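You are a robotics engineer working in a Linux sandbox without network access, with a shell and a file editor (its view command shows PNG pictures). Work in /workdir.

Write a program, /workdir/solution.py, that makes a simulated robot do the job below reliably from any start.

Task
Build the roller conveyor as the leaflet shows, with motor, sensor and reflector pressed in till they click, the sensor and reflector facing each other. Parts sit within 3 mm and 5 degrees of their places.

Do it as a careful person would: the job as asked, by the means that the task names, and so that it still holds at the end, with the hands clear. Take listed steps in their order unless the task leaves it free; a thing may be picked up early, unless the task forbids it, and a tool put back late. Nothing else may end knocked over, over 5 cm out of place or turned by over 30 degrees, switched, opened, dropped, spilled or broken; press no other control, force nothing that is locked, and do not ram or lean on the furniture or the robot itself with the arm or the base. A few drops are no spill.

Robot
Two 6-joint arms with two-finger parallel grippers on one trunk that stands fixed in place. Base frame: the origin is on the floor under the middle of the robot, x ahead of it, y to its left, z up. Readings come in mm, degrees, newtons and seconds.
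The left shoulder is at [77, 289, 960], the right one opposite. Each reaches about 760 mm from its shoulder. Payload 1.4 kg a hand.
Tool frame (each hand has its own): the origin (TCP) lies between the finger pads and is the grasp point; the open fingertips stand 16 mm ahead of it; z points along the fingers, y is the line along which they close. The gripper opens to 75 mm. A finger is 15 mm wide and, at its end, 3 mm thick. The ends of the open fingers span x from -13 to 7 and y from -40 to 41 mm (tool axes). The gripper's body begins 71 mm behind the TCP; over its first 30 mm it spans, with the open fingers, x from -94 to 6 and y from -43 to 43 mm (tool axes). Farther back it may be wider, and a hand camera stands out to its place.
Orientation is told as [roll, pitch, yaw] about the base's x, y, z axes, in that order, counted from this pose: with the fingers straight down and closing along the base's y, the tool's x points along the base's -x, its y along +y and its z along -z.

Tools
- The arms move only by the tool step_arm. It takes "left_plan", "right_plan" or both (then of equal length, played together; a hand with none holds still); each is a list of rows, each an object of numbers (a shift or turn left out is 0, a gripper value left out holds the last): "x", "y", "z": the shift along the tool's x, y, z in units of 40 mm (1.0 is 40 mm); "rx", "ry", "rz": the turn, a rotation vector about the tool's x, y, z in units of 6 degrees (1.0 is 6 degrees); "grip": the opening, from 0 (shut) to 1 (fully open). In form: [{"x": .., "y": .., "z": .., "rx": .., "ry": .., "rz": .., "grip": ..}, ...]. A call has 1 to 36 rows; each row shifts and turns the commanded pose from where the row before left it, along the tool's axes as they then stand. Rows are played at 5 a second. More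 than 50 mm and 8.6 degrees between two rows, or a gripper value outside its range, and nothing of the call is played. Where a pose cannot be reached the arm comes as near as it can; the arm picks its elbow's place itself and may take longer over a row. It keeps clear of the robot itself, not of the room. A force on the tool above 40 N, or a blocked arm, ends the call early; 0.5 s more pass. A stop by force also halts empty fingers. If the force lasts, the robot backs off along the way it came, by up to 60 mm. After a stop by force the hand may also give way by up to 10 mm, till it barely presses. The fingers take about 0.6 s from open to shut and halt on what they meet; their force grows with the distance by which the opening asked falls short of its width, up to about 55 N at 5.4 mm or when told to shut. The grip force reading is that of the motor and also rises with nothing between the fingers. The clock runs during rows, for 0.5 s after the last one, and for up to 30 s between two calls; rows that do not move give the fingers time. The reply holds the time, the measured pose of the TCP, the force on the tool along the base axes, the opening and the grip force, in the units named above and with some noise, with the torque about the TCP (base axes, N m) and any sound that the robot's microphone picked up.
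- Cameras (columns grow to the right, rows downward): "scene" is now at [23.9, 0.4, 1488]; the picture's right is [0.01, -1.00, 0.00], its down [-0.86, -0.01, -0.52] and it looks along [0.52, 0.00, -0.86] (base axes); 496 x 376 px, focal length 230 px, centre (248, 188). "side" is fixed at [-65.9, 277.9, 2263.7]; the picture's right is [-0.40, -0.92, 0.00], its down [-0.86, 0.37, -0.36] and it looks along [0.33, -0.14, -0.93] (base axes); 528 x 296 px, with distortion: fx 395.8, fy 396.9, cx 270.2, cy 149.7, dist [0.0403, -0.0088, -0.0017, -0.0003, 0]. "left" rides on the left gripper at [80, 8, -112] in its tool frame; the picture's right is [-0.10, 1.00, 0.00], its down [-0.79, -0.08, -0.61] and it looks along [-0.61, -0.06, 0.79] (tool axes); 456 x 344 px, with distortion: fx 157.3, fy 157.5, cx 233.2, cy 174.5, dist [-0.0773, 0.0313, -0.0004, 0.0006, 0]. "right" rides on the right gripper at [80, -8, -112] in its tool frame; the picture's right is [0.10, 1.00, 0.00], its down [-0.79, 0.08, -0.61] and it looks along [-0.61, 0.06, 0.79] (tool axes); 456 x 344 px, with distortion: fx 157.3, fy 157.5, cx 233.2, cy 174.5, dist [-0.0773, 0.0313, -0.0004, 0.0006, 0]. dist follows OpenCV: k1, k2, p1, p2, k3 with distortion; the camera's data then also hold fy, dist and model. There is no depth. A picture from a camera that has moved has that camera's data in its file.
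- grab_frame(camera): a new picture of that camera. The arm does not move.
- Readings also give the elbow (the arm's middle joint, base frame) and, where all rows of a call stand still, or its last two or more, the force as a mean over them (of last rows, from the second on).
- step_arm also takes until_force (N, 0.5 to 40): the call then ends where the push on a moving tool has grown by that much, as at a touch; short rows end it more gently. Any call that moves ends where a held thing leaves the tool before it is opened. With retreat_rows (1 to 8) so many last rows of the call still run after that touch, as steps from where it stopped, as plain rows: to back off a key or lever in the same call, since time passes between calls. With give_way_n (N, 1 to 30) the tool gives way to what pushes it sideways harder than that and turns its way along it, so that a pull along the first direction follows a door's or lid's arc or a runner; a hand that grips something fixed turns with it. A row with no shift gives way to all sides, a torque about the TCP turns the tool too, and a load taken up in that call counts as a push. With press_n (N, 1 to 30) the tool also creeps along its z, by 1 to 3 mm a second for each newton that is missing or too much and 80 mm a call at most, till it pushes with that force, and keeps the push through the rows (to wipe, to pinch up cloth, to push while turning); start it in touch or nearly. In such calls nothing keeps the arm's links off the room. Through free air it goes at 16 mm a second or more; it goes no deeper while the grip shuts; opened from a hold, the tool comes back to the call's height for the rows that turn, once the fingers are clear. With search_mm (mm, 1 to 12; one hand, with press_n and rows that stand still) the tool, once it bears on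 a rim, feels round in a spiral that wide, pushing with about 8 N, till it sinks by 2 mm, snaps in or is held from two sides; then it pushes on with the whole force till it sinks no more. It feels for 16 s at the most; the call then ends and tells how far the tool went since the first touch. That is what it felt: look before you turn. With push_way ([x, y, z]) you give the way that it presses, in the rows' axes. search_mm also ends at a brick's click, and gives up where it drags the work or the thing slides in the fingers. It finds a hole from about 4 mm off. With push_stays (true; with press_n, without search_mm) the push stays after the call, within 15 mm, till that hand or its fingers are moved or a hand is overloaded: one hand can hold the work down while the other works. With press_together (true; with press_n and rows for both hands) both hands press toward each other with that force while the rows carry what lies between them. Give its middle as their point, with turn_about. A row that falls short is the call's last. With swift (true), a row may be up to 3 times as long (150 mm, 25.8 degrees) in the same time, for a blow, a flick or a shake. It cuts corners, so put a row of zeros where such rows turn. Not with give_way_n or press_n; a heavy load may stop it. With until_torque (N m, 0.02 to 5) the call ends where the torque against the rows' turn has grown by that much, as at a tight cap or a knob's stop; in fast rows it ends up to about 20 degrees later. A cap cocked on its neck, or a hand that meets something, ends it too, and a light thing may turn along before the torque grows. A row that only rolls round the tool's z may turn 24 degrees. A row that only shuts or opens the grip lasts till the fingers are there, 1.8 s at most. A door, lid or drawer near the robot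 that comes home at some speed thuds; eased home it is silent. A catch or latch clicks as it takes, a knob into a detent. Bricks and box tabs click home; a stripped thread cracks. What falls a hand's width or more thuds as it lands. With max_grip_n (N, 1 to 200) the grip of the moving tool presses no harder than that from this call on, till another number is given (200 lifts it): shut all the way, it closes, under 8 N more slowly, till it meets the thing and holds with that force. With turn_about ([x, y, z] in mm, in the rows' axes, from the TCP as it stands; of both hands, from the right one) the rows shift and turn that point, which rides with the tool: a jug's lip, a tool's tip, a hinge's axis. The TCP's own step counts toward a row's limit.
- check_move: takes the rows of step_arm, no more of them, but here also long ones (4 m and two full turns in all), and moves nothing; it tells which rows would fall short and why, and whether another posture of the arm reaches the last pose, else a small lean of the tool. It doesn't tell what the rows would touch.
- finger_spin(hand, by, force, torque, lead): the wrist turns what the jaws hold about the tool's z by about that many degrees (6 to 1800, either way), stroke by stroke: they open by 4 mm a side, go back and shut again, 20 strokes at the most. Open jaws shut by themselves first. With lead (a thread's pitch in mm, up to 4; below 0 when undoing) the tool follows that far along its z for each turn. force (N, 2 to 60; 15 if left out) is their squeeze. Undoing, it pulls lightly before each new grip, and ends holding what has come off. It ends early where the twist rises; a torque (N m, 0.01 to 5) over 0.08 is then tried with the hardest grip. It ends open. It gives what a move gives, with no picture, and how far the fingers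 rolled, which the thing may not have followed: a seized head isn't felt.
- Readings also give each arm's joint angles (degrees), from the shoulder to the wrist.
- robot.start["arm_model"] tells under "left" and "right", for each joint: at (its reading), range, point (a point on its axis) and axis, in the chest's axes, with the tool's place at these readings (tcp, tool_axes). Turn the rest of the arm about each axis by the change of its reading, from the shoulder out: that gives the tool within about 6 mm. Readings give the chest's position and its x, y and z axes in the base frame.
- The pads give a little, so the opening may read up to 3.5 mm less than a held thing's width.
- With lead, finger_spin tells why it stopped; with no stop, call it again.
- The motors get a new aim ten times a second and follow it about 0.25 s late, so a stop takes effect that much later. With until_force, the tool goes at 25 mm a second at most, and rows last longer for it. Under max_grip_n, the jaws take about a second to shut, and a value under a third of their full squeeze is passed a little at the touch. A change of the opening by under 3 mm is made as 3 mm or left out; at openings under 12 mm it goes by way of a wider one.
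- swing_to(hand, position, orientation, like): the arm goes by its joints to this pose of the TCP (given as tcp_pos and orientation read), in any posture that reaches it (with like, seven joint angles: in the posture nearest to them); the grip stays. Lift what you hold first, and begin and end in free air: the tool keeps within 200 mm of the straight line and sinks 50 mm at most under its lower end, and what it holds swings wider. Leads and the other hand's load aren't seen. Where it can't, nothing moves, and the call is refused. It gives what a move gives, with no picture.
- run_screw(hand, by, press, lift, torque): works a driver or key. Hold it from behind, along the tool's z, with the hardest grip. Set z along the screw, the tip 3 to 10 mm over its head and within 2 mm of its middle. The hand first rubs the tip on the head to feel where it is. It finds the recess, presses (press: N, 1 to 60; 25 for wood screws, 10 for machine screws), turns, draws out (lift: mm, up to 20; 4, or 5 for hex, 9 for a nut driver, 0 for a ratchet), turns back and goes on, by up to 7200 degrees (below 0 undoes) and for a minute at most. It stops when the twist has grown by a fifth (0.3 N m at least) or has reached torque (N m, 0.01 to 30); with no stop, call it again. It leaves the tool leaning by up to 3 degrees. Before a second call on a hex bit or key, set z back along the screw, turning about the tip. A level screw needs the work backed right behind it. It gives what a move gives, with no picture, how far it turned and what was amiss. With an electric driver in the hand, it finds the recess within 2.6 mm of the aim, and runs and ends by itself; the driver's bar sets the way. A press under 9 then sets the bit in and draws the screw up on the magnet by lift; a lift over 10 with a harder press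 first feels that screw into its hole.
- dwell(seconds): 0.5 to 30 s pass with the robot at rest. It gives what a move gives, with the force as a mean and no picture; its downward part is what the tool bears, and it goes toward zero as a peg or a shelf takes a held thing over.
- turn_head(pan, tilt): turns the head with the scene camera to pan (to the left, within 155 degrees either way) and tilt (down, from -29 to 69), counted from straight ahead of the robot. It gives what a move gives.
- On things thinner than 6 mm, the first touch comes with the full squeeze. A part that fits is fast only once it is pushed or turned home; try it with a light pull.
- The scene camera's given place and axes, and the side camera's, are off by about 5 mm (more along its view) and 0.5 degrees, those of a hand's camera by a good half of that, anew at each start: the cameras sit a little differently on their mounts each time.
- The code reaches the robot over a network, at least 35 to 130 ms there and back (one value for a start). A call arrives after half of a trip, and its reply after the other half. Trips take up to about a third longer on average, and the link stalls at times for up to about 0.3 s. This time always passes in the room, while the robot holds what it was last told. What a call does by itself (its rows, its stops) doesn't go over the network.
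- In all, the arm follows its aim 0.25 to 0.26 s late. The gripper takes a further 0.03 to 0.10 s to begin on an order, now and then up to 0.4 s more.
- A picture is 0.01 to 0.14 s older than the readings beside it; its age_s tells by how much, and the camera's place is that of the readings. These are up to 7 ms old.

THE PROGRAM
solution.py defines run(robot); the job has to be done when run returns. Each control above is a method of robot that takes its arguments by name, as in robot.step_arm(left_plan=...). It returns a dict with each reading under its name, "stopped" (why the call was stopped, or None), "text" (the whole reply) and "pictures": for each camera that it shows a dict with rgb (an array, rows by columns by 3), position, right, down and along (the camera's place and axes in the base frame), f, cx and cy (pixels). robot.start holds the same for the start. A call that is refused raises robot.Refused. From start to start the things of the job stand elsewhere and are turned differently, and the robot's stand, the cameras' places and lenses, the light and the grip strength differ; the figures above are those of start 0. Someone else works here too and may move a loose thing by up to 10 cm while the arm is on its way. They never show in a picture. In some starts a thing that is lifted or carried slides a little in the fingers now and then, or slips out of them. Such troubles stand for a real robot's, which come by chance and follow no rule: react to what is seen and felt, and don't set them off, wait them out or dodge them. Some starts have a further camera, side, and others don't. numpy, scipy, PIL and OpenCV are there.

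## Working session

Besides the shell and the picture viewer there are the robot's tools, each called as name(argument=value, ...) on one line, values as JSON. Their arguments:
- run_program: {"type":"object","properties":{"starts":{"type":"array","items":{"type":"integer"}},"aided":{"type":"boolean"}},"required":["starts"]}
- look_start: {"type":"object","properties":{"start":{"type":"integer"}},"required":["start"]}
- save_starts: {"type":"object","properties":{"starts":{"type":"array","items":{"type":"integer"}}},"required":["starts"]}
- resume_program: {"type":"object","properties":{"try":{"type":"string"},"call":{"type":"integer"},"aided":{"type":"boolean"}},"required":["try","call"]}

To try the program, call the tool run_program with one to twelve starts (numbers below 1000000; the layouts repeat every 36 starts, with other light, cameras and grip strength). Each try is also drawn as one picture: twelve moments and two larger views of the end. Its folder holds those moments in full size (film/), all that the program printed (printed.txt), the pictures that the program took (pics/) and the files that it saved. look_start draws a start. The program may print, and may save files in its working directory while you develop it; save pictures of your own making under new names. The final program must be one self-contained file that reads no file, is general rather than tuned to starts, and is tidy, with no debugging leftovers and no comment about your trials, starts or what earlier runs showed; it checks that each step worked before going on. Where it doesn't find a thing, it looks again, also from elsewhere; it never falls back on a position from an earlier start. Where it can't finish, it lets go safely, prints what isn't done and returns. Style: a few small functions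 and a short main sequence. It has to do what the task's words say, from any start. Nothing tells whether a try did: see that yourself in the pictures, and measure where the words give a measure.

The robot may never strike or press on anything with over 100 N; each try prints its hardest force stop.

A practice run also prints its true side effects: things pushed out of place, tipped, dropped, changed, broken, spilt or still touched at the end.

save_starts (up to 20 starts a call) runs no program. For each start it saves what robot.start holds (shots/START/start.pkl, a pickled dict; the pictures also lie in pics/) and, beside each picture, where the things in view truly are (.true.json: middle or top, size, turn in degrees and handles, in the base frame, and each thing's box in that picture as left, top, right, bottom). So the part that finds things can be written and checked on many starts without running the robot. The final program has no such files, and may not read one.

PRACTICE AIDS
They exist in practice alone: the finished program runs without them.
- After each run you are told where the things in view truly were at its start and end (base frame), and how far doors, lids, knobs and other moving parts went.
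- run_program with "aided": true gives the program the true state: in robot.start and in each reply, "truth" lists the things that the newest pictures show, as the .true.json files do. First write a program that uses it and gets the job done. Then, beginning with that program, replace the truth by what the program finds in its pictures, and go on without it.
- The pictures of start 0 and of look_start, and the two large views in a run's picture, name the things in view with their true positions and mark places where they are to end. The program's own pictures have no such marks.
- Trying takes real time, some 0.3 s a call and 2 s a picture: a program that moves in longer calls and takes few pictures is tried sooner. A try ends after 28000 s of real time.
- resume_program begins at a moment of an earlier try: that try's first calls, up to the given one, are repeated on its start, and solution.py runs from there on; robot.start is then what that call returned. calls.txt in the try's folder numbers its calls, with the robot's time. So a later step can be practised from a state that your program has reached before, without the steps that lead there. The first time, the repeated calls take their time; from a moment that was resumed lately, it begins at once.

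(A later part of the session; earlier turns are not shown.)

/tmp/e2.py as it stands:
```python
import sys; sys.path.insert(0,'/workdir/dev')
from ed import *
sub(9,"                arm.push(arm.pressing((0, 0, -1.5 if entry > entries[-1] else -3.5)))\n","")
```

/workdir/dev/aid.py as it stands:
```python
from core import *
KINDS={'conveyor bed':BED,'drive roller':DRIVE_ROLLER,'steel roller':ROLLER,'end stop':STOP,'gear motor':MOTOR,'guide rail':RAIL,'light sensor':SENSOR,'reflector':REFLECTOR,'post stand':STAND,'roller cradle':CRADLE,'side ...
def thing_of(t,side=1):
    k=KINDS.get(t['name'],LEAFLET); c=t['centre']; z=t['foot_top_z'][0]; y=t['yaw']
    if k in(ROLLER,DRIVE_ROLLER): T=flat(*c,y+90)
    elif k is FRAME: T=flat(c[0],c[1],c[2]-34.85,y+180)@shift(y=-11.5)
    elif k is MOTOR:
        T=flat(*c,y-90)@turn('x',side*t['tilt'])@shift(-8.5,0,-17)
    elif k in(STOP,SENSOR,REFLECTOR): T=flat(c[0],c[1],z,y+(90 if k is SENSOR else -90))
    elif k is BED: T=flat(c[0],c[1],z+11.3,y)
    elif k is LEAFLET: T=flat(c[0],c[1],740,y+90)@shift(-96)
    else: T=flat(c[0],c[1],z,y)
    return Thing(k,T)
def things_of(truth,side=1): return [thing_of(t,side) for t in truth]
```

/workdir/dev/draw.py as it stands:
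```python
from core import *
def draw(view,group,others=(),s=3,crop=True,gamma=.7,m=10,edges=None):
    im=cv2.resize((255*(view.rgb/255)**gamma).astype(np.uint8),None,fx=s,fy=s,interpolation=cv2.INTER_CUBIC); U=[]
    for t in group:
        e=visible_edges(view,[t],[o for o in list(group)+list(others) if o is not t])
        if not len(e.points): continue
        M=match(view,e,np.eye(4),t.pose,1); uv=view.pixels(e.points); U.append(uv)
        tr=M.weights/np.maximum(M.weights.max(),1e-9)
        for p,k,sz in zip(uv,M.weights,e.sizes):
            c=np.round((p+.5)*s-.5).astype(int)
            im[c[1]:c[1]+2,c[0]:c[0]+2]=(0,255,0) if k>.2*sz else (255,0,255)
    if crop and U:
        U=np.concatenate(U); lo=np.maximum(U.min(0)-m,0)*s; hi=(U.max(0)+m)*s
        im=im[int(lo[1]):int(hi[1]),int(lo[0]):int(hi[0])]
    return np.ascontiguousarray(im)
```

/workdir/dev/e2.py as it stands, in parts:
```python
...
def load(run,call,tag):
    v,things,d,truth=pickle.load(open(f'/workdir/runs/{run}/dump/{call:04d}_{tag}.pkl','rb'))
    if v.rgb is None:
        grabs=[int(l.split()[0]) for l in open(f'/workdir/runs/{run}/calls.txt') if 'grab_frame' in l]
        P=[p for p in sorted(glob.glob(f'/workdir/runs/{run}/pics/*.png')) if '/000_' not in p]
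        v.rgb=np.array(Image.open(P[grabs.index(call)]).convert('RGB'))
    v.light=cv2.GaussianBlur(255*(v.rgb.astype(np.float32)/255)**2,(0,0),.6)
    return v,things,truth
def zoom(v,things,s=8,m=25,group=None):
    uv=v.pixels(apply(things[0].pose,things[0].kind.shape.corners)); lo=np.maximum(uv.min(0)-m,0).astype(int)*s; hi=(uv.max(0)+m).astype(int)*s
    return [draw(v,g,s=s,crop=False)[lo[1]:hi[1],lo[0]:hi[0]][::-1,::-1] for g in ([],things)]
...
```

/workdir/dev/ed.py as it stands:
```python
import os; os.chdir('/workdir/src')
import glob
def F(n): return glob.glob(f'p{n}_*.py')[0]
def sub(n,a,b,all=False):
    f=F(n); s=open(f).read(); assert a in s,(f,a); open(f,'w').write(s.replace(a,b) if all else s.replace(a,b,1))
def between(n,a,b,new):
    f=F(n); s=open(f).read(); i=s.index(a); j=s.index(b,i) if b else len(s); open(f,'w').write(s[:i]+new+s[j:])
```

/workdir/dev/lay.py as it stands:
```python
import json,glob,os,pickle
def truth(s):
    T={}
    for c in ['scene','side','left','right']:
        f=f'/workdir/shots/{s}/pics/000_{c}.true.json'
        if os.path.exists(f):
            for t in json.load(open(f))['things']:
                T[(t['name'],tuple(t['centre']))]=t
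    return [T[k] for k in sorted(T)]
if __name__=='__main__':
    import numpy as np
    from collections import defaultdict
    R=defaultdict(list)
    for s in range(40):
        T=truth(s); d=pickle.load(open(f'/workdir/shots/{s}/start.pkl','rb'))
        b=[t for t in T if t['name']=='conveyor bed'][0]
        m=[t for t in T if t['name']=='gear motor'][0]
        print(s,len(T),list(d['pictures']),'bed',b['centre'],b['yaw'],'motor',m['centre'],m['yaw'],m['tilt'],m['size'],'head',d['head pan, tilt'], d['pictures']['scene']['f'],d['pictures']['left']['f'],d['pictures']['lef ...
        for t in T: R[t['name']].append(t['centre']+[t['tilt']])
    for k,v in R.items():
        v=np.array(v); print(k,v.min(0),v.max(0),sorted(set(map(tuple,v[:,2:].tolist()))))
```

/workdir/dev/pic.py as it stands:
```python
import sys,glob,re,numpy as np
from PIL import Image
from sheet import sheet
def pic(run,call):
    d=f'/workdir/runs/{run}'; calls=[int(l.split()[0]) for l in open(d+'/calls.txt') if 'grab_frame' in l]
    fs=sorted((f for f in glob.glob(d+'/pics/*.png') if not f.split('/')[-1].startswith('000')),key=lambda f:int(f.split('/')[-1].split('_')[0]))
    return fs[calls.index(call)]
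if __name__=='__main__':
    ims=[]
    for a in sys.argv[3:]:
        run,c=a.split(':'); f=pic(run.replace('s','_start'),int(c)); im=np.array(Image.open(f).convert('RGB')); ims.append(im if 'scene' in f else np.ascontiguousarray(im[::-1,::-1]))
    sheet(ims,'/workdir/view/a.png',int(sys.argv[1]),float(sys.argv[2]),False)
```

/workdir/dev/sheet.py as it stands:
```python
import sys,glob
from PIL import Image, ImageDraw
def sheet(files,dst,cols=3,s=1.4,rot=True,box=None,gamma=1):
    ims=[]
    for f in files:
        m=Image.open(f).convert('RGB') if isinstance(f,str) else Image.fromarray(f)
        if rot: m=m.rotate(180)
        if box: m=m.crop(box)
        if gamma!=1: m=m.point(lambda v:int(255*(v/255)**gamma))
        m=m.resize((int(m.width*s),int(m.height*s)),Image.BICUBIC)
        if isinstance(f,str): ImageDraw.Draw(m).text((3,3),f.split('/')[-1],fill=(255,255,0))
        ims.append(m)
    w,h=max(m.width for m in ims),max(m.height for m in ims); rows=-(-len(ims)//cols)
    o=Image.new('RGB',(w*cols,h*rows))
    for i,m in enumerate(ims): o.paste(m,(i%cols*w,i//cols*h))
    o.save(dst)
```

```bash
cd /workdir; awk '/STEP/{s=$4} s==4||s==6||s==10' runs/024_start10/notes.txt | grep -vE "view|nudge|refresh|twins" | cut -c1-125 | sed 's/^\([0-9]*\) [0-9]*s /\1 /'
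```

```text
290 STEP 4 steel roller
293 take steel roller 0.84 1 25 42.00
299 close 30 0.56 78.21 [0.1 -0.5 -0.1 0.1 -0.3 -0.7]
299 close 30 0.58 144.97 [0.4 -0.0 -0.6 0.1 -0.3 -0.3]
301 close 0 0.55 81.79 [-2.0 -0.0 0.5 -0.0 -0.1 0.2]
301 close 0 0.55 225.88 [0.3 0.4 -1.2 0.2 -0.5 0.2]
302 gripped 21.00 22 [0.8 1.0 0.3 0.3 -0.8 0.2]
304 load 0.72 52.33 [0.4 0.2 -0.7 -0.0 1.2 -0.0] 21.00
306 watch 11.95 325.28 111.18
308 bed [-4.0 -15.5 46.5 0.8 -0.1 0.1] true [-41.6 -5.6 93.7] err [0.3 2.2 0.5]
309 load 0.69 68.91 [0.8 0.0 -0.6 -0.0 0.1 -0.0] 21.00
309 both [-4.8 -15.7 47.1 0.8 0.0 -0.0] true [-41.6 -5.6 93.7] err [0.1 1.4 1.1]
311 bed [3.6 -15.5 38.4 -0.3 -2.0 -0.8] true [-38.9 2.9 85.7] err [0.2 1.3 0.9]
313 bed [3.7 -15.5 38.2 -0.3 -2.0 -0.6] true [-38.9 2.9 85.7] err [0.3 1.3 0.7]
315 bed [2.4 -12.6 32.7 0.0 -1.4 -0.3] true [-39.8 1.8 79.7] err [0.3 1.2 0.5]
315 aimed [-0.2 -0.3 -2.4 -0.6 -0.2 -0.2] [0.1 0.3 1.0] 3
316 dipped 24.60 [-0.8 -6.5 17.9 0.5 0.1 0.0]
317 bed [-1.1 -5.9 17.7 0.6 0.1 0.3] true [-41.3 -1.5 63.7] err [0.6 1.0 0.1]
319 bed [1.0 -6.6 17.7 0.4 -0.4 0.1] true [-40.4 -0.3 63.7] err [0.5 1.9 0.3]
319 aimed [0.4 0.6 1.7 0.2 -0.6 -0.2] [0.1 0.3 1.0] 1
320 dipped 15 [-1.3 -2.3 7.1 0.6 0.5 0.2]
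321 bed [-1.1 -3.0 8.2 0.5 0.3 0.3] true [-40.1 -2.3 53.7] err [0.0 1.8 0.2]
324 bed [-1.1 0.1 -0.2 0.6 0.1 0.2] true [-40.1 -2.3 44.7] err [-0.0 1.8 0.3]
325 load 0.54 38.46 [-0.7 -0.7 1.9 0.0 -2.3 -0.1] 21.00
325 both [-0.2 -0.6 -2.0 0.6 -2.2 0.2] true [-40.1 -2.3 44.7] err [1.2 2.5 -1.2]
325 seated -3.54 0.06
330 check True 0.60 72.01 [-0.5 0.4 -1.3 0.0 -0.5 -0.6] true [-40.1 -2.3 44.7] err [-0.0 2.8 0.5]
383 STEP 6 steel roller
387 take steel roller 5.40 1 43 42.00
391 close 30 0.80 72.86 [1.2 -0.5 -0.7 -0.0 -0.2 -0.1]
391 close 30 0.72 146.74 [0.3 -0.3 -0.2 -0.0 -0.2 0.1]
393 close 0 0.80 70.38 [1.1 0.3 -0.7 -0.0 -0.1 -0.1]
393 close 0 0.72 217.36 [0.3 0.1 -0.3 -0.0 -0.2 -0.2]
394 gripped 20.60 22 [0.9 -0.6 0.8 -0.2 -0.0 -0.3]
396 load 0.78 50.13 [-0.1 0.1 -0.1 -0.0 0.2 0.0] 20.60
398 watch 4.03 324.44 104.40
400 bed [-4.7 -1.7 37.7 0.9 1.5 0.4] true [35.5 -6.5 82.7] err [-0.9 2.4 -0.1]
401 load 0.77 75.46 [0.6 -0.1 -0.4 0.0 -0.1 0.1] 20.60
401 both [-5.3 -1.8 38.1 0.9 1.3 0.3] true [35.5 -6.5 82.7] err [-0.8 1.8 0.3]
403 bed [-4.2 -1.8 23.5 0.2 0.3 -0.0] true [37.3 -5.2 67.7] err [-0.1 1.6 1.0]
405 bed [-2.4 -3.6 27.3 0.0 -0.1 -0.1] true [38.9 -2.9 71.7] err [-0.6 1.1 1.0]
407 bed [1.4 -5.4 29.7 -0.2 -1.0 -0.1] true [40.4 0.3 74.7] err [-0.8 1.7 0.7]
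407 aimed [0.8 0.5 2.4 -0.3 -0.2 -0.1] [0.2 0.2 1.0] 3
408 dipped 24.60 [-1.3 -2.1 18.8 0.4 0.0 -0.1]
409 bed [-0.8 -2.3 20.2 0.3 -0.1 0.1] true [38.8 -2.0 64.7] err [-0.5 1.7 0.8]
411 bed [1.8 -4.2 19.2 -0.3 -0.8 0.3] true [40.3 1.3 63.7] err [-0.0 1.1 1.1]
411 aimed [-0.2 -0.3 1.0 -0.2 0.0 -0.4] [0.2 0.2 1.0] 1
412 dipped 15 [-1.4 -0.8 12.4 0.2 -0.2 0.3]
413 bed [-1.1 -1.2 13.2 0.0 -0.3 0.4] true [38.8 -2.0 57.7] err [-0.4 1.4 0.7]
415 bed [-1.2 0.5 0.5 0.3 -0.4 0.1] true [39.9 -2.8 44.7] err [-1.0 2.1 0.9]
415 rubbed 15 [-1.2 0.5 0.5 0.3 -0.4 0.1]
418 bed [-1.2 0.5 0.4 0.3 -0.5 0.1] true [39.9 -2.8 44.7] err [-1.0 2.1 0.8]
419 load 0.56 38.63 [-1.3 -0.7 1.0 0.0 -0.4 -0.0] 20.60
419 both [0.1 -0.2 -0.6 0.3 -0.9 0.1] true [39.9 -2.8 44.7] err [-0.2 3.5 -0.1]
419 seated -1.36 0.24
424 check True 0.59 84.68 [-0.4 0.7 -1.3 0.6 -1.9 -0.4] true [39.9 -2.8 44.7] err [-0.5 3.4 0.5]
555 STEP 10 end stop
558 take end stop 7.58 1 21 45.00
564 close 30 0.78 128.68 [0.7 -0.4 2.3 0.1 -0.2 -0.1]
564 close 30 0.71 283.18 [-1.6 -0.9 2.7 0.1 -0.0 0.0]
566 close 0 0.76 117.62 [1.3 0.8 -2.0 -0.1 0.1 0.0]
566 close 0 0.70 399.19 [0.6 0.4 -1.0 -0.0 0.0 0.1]
567 gripped 11.20 11 [-0.2 1.3 2.3 0.0 0.0 0.2]
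569 load 0.81 76.46 [0.0 0.1 0.1 -0.2 0.4 -0.1] 11.20
571 watch 4.04 321.92 84.49
573 bed [-6.2 4.4 36.7 1.1 1.7 0.0] true [102.4 -7.1 92.7] err [-0.4 2.0 2.7]
574 load 0.77 156.41 [0.6 -0.0 -2.1 0.1 0.6 -0.1] 11.20
574 both [-7.6 4.3 38.6 1.0 2.3 -0.1] true [102.4 -7.1 92.7] err [-0.3 1.2 4.6]
576 bed [-1.5 0.7 35.8 0.0 0.9 0.2] true [105.5 -1.5 90.7] err [-0.4 1.0 3.8]
578 bed [1.5 -0.3 35.0 -0.2 0.1 0.4] true [106.2 0.6 89.7] err [-0.3 1.5 4.0]
578 aimed [1.1 0.2 3.0 0.6 -0.5 -0.4] [0.2 0.2 1.0] 2
579 dipped 30 [-2.5 3.4 27.6 0.6 0.9 0.3]
580 bed [-2.2 3.4 27.9 0.5 0.8 0.4] true [102.7 -3.0 82.7] err [-0.1 1.7 3.9]
582 bed [-1.7 3.1 17.9 0.2 0.3 1.3] true [102.6 -2.0 72.7] err [0.2 1.0 3.9]
582 rubbed 30 [-1.7 3.1 17.9 0.2 0.3 1.3]
584 bed [-1.6 2.7 17.7 0.1 0.1 1.0] true [103.6 -1.8 72.7] err [-0.4 0.8 3.7]
586 bed [-0.9 2.0 17.6 0.3 -0.1 0.2] true [104.5 -1.7 72.7] err [-0.6 1.3 3.6]
588 bed [0.5 -0.5 19.5 -0.2 -0.4 -0.0] true [106.4 -0.4 73.7] err [-0.1 1.2 4.5]
588 aimed [1.2 1.1 3.5 0.1 -0.4 0.0] [0.2 0.2 1.0] 3
589 dipped 15 [-1.1 1.5 14.5 0.3 -0.1 -0.1]
590 bed [-0.9 0.6 16.0 0.0 -0.1 -0.0] true [105.5 -1.5 70.7] err [-0.4 1.0 4.0]
592 bed [-2.6 0.4 0.5 -0.3 -0.1 0.1] true [105.8 -3.5 55.7] err [-0.6 1.4 3.5]
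592 rubbed 15 [-2.6 0.4 0.5 -0.3 -0.1 0.1]
595 bed [-2.6 0.3 0.3 -0.3 0.1 0.0] true [105.8 -3.5 55.7] err [-0.6 1.5 3.3]
596 load 0.77 71.89 [-0.0 -0.3 0.0 -0.1 0.1 0.1] 11.20
596 both [-2.2 -0.1 0.2 -0.3 0.2 0.0] true [105.8 -3.5 55.7] err [-0.3 1.5 3.2]
596 seated 0.05 0.45
601 check True 0.69 153.38 [-2.0 -0.3 0.2 0.4 0.2 -0.1] true [105.8 -3.5 55.7] err [-0.2 3.6 3.0]
```

```bash
cd /workdir/dev; grep -n "refresh side" ../runs/024_start11/notes.txt; grep -hE "refresh (side|reflector|steel)" ../runs/02[34]*/notes.txt | awk '{for(i=1;i<=NF;i++) if($i=="off") {print $(i-2), $0}}' | sort -n | head -14 | cut -c1-120; python pic.py 2 1.5 024s11:158 024s4:46
```

```text
90:106 262s refresh side frame 1.00 0.90 5.06 off [-3.1 1.9 -2.6]
93:108 268s refresh side frame 0.93 0.83 2.96 off [-3.9 0.5 -1.9]
97:108 268s refresh side frame 1.00 0.85 4.32 off [-4.3 1.1 -1.3]
159:158 350s refresh side frame 0.93 0.31 7.03 off [-8.4 6.0 1.0]
163:163 363s refresh side frame 0.95 0.38 4.61 off [-3.1 3.4 -2.1]
167:168 376s refresh side frame 0.95 0.32 4.75 off [-3.4 3.4 -1.5]
171:173 389s refresh side frame 0.95 0.37 5.11 off [-3.3 3.7 -1.8]
-0.23 370 790s refresh steel roller 0.00 -0.23 139.10 off [127.7 -73.8 -45.0]
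0.31 158 350s refresh side frame 0.93 0.31 7.03 off [-8.4 6.0 1.0]
0.32 168 376s refresh side frame 0.95 0.32 4.75 off [-3.4 3.4 -1.5]
0.37 173 389s refresh side frame 0.95 0.37 5.11 off [-3.3 3.7 -1.8]
0.38 163 363s refresh side frame 0.95 0.38 4.61 off [-3.1 3.4 -2.1]
0.42 169 350s refresh side frame 0.65 0.42 1.33 off [-1.0 0.7 -0.8]
0.43 380 744s refresh reflector 0.95 0.43 37.62 off [9.0 4.8 -2.3]
0.43 48 144s refresh reflector 0.86 0.43 14.56 off [-9.1 5.2 0.4]
0.46 50 149s refresh reflector 0.95 0.46 14.66 off [-9.8 -23.4 -2.1]
0.47 293 591s refresh steel roller 1.00 0.47 85.08 off [-14.4 4.7 -0.2]
0.47 389 782s refresh steel roller 1.00 0.47 9.14 off [-7.2 -10.0 -0.6]
0.49 373 750s refresh steel roller 1.00 0.49 6.54 off [-2.5 4.3 -2.2]
0.50 515 910s refresh reflector 0.76 0.50 5.72 off [-2.7 -1.8 3.3]
0.51 194 447s refresh side frame 0.87 0.51 4.04 off [-1.6 5.8 0.2]
```

View /workdir/view/a.png

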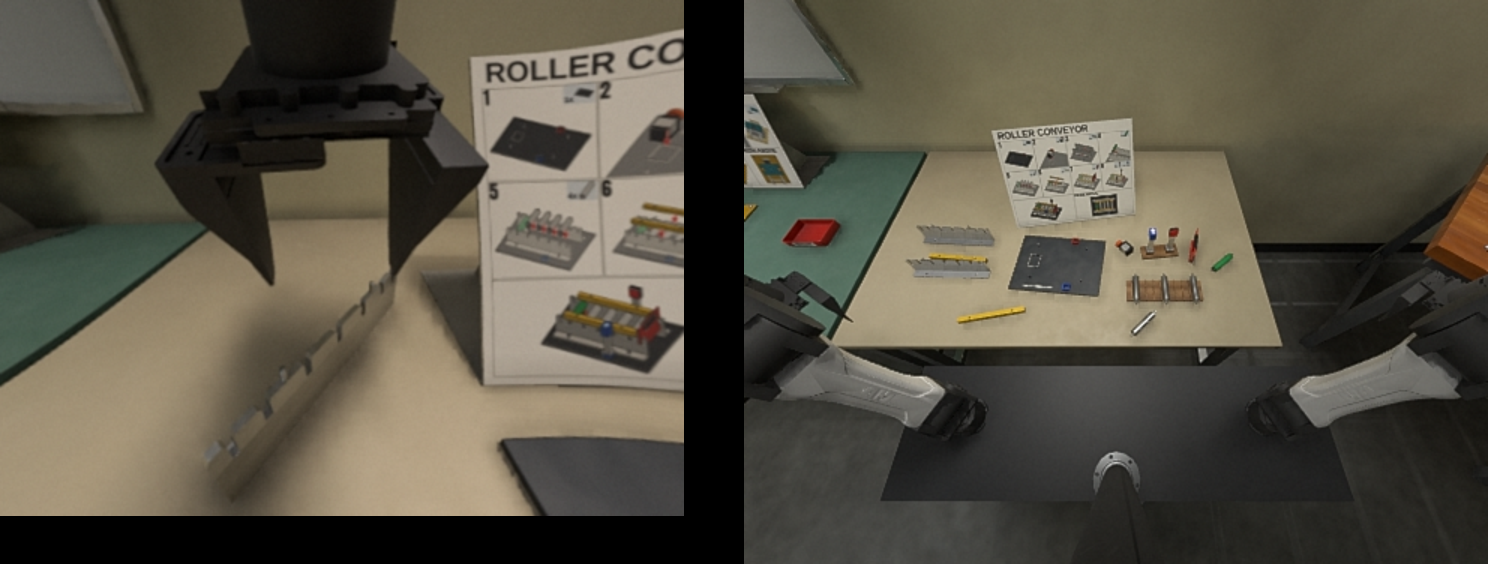

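```bash
cd /workdir/dev; python - <<'E'
import pickle,glob
from aid import *
for f in sorted(glob.glob('../runs/024_start10/dump/*_check.pkl'))[8:11]:
    v,th,d,T=pickle.load(open(f,'rb')) if 0 else (None,)*4
import harness
f=sorted(glob.glob('../runs/024_start10/dump/*_check.pkl'))[10]; v,th,d,T=pickle.load(open(f,'rb'))
for t in T:
    if t['name'] in('end stop','guide rail','conveyor bed','side frame'): print({k:t[k] for k in t if k!='box'})
from lay import truth
print([t for t in truth(10) if t['name']=='end stop'])
E
cat ../runs/02[34]*/notes.txt | awk '$3=="view"{print $4}' | sort -n | awk '{a[NR]=$1}END{print NR,a[1],a[5],a[10],a[20],a[int(NR*.02)],a[int(NR*.1)],a[int(NR/2)]}'; grep -h " view " ../runs/024_start2/notes.txt; grep -hE "refresh end" ../runs/024*/notes.txt | head -8; sed -n '/STEP 0/,$p' ../runs/024_start14/notes.txt | grep -v nudge | cut -c1-150
```

```text
{'name': 'conveyor bed', 'centre': [403.0, 130.0, 752.0], 'size': [280.0, 210.0, 24.0], 'yaw': -9.0, 'tilt': 0, 'foot_top_z': [740.0, 764.0]}
{'name': 'side frame', 'centre': [393.0, 72.0, 786.0], 'size': [240.0, 29.0, 70.0], 'yaw': -9.0, 'tilt': 0, 'foot_top_z': [751.0, 821.0]}
{'name': 'guide rail', 'centre': [395.0, 84.0, 817.0], 'size': [190.0, 14.0, 16.0], 'yaw': 170.0, 'tilt': 0, 'foot_top_z': [809.0, 825.0]}
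{'name': 'side frame', 'centre': [412.0, 187.0, 786.0], 'size': [240.0, 29.0, 70.0], 'yaw': 171.0, 'tilt': 0, 'foot_top_z': [751.0, 821.0]}
{'name': 'guide rail', 'centre': [410.0, 175.0, 817.0], 'size': [190.0, 14.0, 16.0], 'yaw': 171.0, 'tilt': 0, 'foot_top_z': [809.0, 825.0]}
{'name': 'end stop', 'centre': [507.0, 110.0, 807.0], 'size': [14.0, 112.0, 60.0], 'yaw': -9.0, 'tilt': 0, 'foot_top_z': [777.0, 837.0]}
[{'name': 'end stop', 'centre': [619.0, -180.0, 770.0], 'size': [14.0, 112.0, 60.0], 'yaw': -93.0, 'tilt': 0, 'foot_top_z': [740.0, 800.0], 'box': [211, 202, 218, 230]}]
1640 0.16 0.46 0.51 0.54 0.58 0.64 0.74
78 210s view 0.17 310.11 [3.5 0.1 -6.2 2.3 -0.0 1.3]
85 232s view 0.18 318.74 [6.6 -1.2 -6.6 2.2 0.1 1.5]
92 254s view 0.16 319.21 [6.4 -1.7 -7.3 2.3 0.2 1.4]
99 276s view 0.17 315.83 [6.8 -1.4 -7.8 2.1 0.1 1.5]
48 149s refresh end stop 1.00 0.70 5.21 off [2.8 -2.6 -0.6]
50 163s refresh end stop 1.00 0.97 5.74 off [-0.7 -2.0 0.2]
327 709s refresh end stop 0.80 0.94 3.63 off [-2.2 0.7 1.7]
50 145s refresh end stop 1.00 1.03 4.91 off [-11.7 3.0 -1.2]
53 160s refresh end stop 1.00 1.12 2.61 off [-11.6 1.0 -0.4]
558 1078s refresh end stop 1.00 1.05 1.28 off [-11.8 1.9 -0.4]
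560 1084s refresh end stop 1.00 1.06 1.57 off [-12.6 2.7 -1.3]
316 660s refresh end stop 1.00 1.11 3.75 off [-8.0 -15.3 -0.4]
41 103s STEP 0 motor
44 113s refresh motor 1.00 1.07 13.24 off [9.9 -0.8 2.6]
44 113s twins [1.14 0.91 0.76 0.64] [0.86 0.32 -0.07 -0.33] [2.00 1.23 0.69 0.31]
44 113s take motor 31.24 1 25 75.00
46 126s refresh motor 1.00 0.97 4.85 off [11.2 -5.3 2.4]
46 126s twins [1.01 0.68 0.56 0.55] [0.83 0.36 -0.02 -0.30] [3.84 2.27 1.22 0.57]
50 131s close 30 0.78 89.41 [-1.6 -0.7 1.7 0.2 -0.0 0.8]
50 131s close 30 0.78 182.21 [-1.5 -0.5 1.4 -0.0 0.1 0.4]
55 138s close 0 0.67 89.13 [0.2 -0.8 1.1 0.1 0.2 1.6]
55 138s close 0 0.68 283.18 [-1.4 -0.7 1.0 0.2 0.2 1.6]
55 138s twins [0.56 0.12 0.19 0.24] [0.67 -0.24 0.02 -0.27] [5.08 2.16 1.43 0.54]
58 142s gripped 60.00 57 [-0.5 -0.4 -1.3 1.3 0.4 0.3]
63 148s gripped 57.40 57 [-2.2 -1.6 -20.7 0.9 0.6 0.2]
64 151s EVENT step_arm [stopped in row 7 (right hand): the held thing left the tool; the commanded pose is now the measured one]
64 151s TROUBLE the right arm was held up
69 158s refresh motor 1.00 1.14 48.75 off [11.8 -3.9 2.1]
69 158s twins [1.14 0.86 0.63 0.63] [0.79 0.29 -0.09 -0.39] [1.93 1.15 0.54 0.24]
69 158s take motor inf 0 0 None
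69 158s TROUBLE no way to grasp the motor
71 170s refresh motor 1.00 1.12 5.39 off [11.9 0.7 3.7]
71 170s twins [1.10 0.92 0.68 0.66] [0.87 0.37 -0.03 -0.37] [3.90 2.44 1.19 0.54]
71 170s take motor 39.21 1 25 75.00
73 182s refresh motor 1.00 1.16 8.98 off [18.4 -5.0 2.0]
73 182s twins [1.16 0.82 0.61 0.66] [0.85 0.39 -0.01 -0.35] [5.91 3.64 1.79 0.86]
73 182s TROUBLE the right arm does not reach
75 189s refresh motor 1.00 1.13 11.29 off [8.5 -0.2 0.8]
75 189s twins [1.13 0.69 0.55 0.57] [0.79 0.27 -0.09 -0.39] [7.82 4.60 2.25 1.03]
75 189s take motor inf 0 0 None
75 189s TROUBLE no way to grasp the motor
```

```bash
cd /workdir/dev; cat draw.py e2.py; ls ../runs/024_start10/dump | sed -n '/^05[5-9]/p' | tr '\n' ' '
```

```text
from core import *
def draw(view,group,others=(),s=3,crop=True,gamma=.7,m=10,edges=None):
    im=cv2.resize((255*(view.rgb/255)**gamma).astype(np.uint8),None,fx=s,fy=s,interpolation=cv2.INTER_CUBIC); U=[]
    for t in group:
        e=visible_edges(view,[t],[o for o in list(group)+list(others) if o is not t])
        if not len(e.points): continue
        M=match(view,e,np.eye(4),t.pose,1); uv=view.pixels(e.points); U.append(uv)
        tr=M.weights/np.maximum(M.weights.max(),1e-9)
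        for p,k,sz in zip(uv,M.weights,e.sizes):
            c=np.round((p+.5)*s-.5).astype(int)
            im[c[1]:c[1]+2,c[0]:c[0]+2]=(0,255,0) if k>.2*sz else (255,0,255)
    if crop and U:
        U=np.concatenate(U); lo=np.maximum(U.min(0)-m,0)*s; hi=(U.max(0)+m)*s
        im=im[int(lo[1]):int(hi[1]),int(lo[0]):int(hi[0])]
    return np.ascontiguousarray(im)
from harness import *
from PIL import Image
import glob
def load(run,call,tag):
    v,things,d,truth=pickle.load(open(f'/workdir/runs/{run}/dump/{call:04d}_{tag}.pkl','rb'))
    if v.rgb is None:
        grabs=[int(l.split()[0]) for l in open(f'/workdir/runs/{run}/calls.txt') if 'grab_frame' in l]
        P=[p for p in sorted(glob.glob(f'/workdir/runs/{run}/pics/*.png')) if '/000_' not in p]
        v.rgb=np.array(Image.open(P[grabs.index(call)]).convert('RGB'))
    v.light=cv2.GaussianBlur(255*(v.rgb.astype(np.float32)/255)**2,(0,0),.6)
    return v,things,truth
def zoom(v,things,s=8,m=25,group=None):
    uv=v.pixels(apply(things[0].pose,things[0].kind.shape.corners)); lo=np.maximum(uv.min(0)-m,0).astype(int)*s; hi=(uv.max(0)+m).astype(int)*s
    return [draw(v,g,s=s,crop=False)[lo[1]:hi[1],lo[0]:hi[0]][::-1,::-1] for g in ([],things)]
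if __name__=='__main__':
    from sheet import sheet
    ims=[]
    for r,c in (('017_start14',118),('017_start24',67)):
        v,t,_=load(r,c,'bed'); ims+=zoom(v,t,s=7,m=18)
    sheet([np.ascontiguousarray(i) for i in ims],'/workdir/view/a.png',2,1,False)
0550_both.pkl 0550_load.pkl 0555_check.pkl 0564_close.pkl 0566_close.pkl 0569_load.pkl 0573_bed.pkl 0574_both.pkl 0574_load.pkl 0576_bed.pkl 0578_bed.pkl 0580_bed.pkl 0582_bed.pkl 0584_bed.pkl 0586_bed.pkl 0588_bed.pkl 0590_bed.pkl 0592_bed.pkl 0595_bed.pkl 0596_both.pkl 0596_load.pkl 
```

```bash
cd /workdir/dev; cat > e3.py <<'E'
from e2 import *
from sheet import sheet
ims=[]
for r,c,g in (('024_start10',564,'close'),('024_start10',569,'load'),('024_start10',574,'both')):
    v,t,_=load(r,c,g); ims+=zoom(v,t[:1],s=5,m=10)
sheet([np.ascontiguousarray(i) for i in ims],'/workdir/view/a.png',2,1,False)
E
python e3.py
```

```text
(no output)
```

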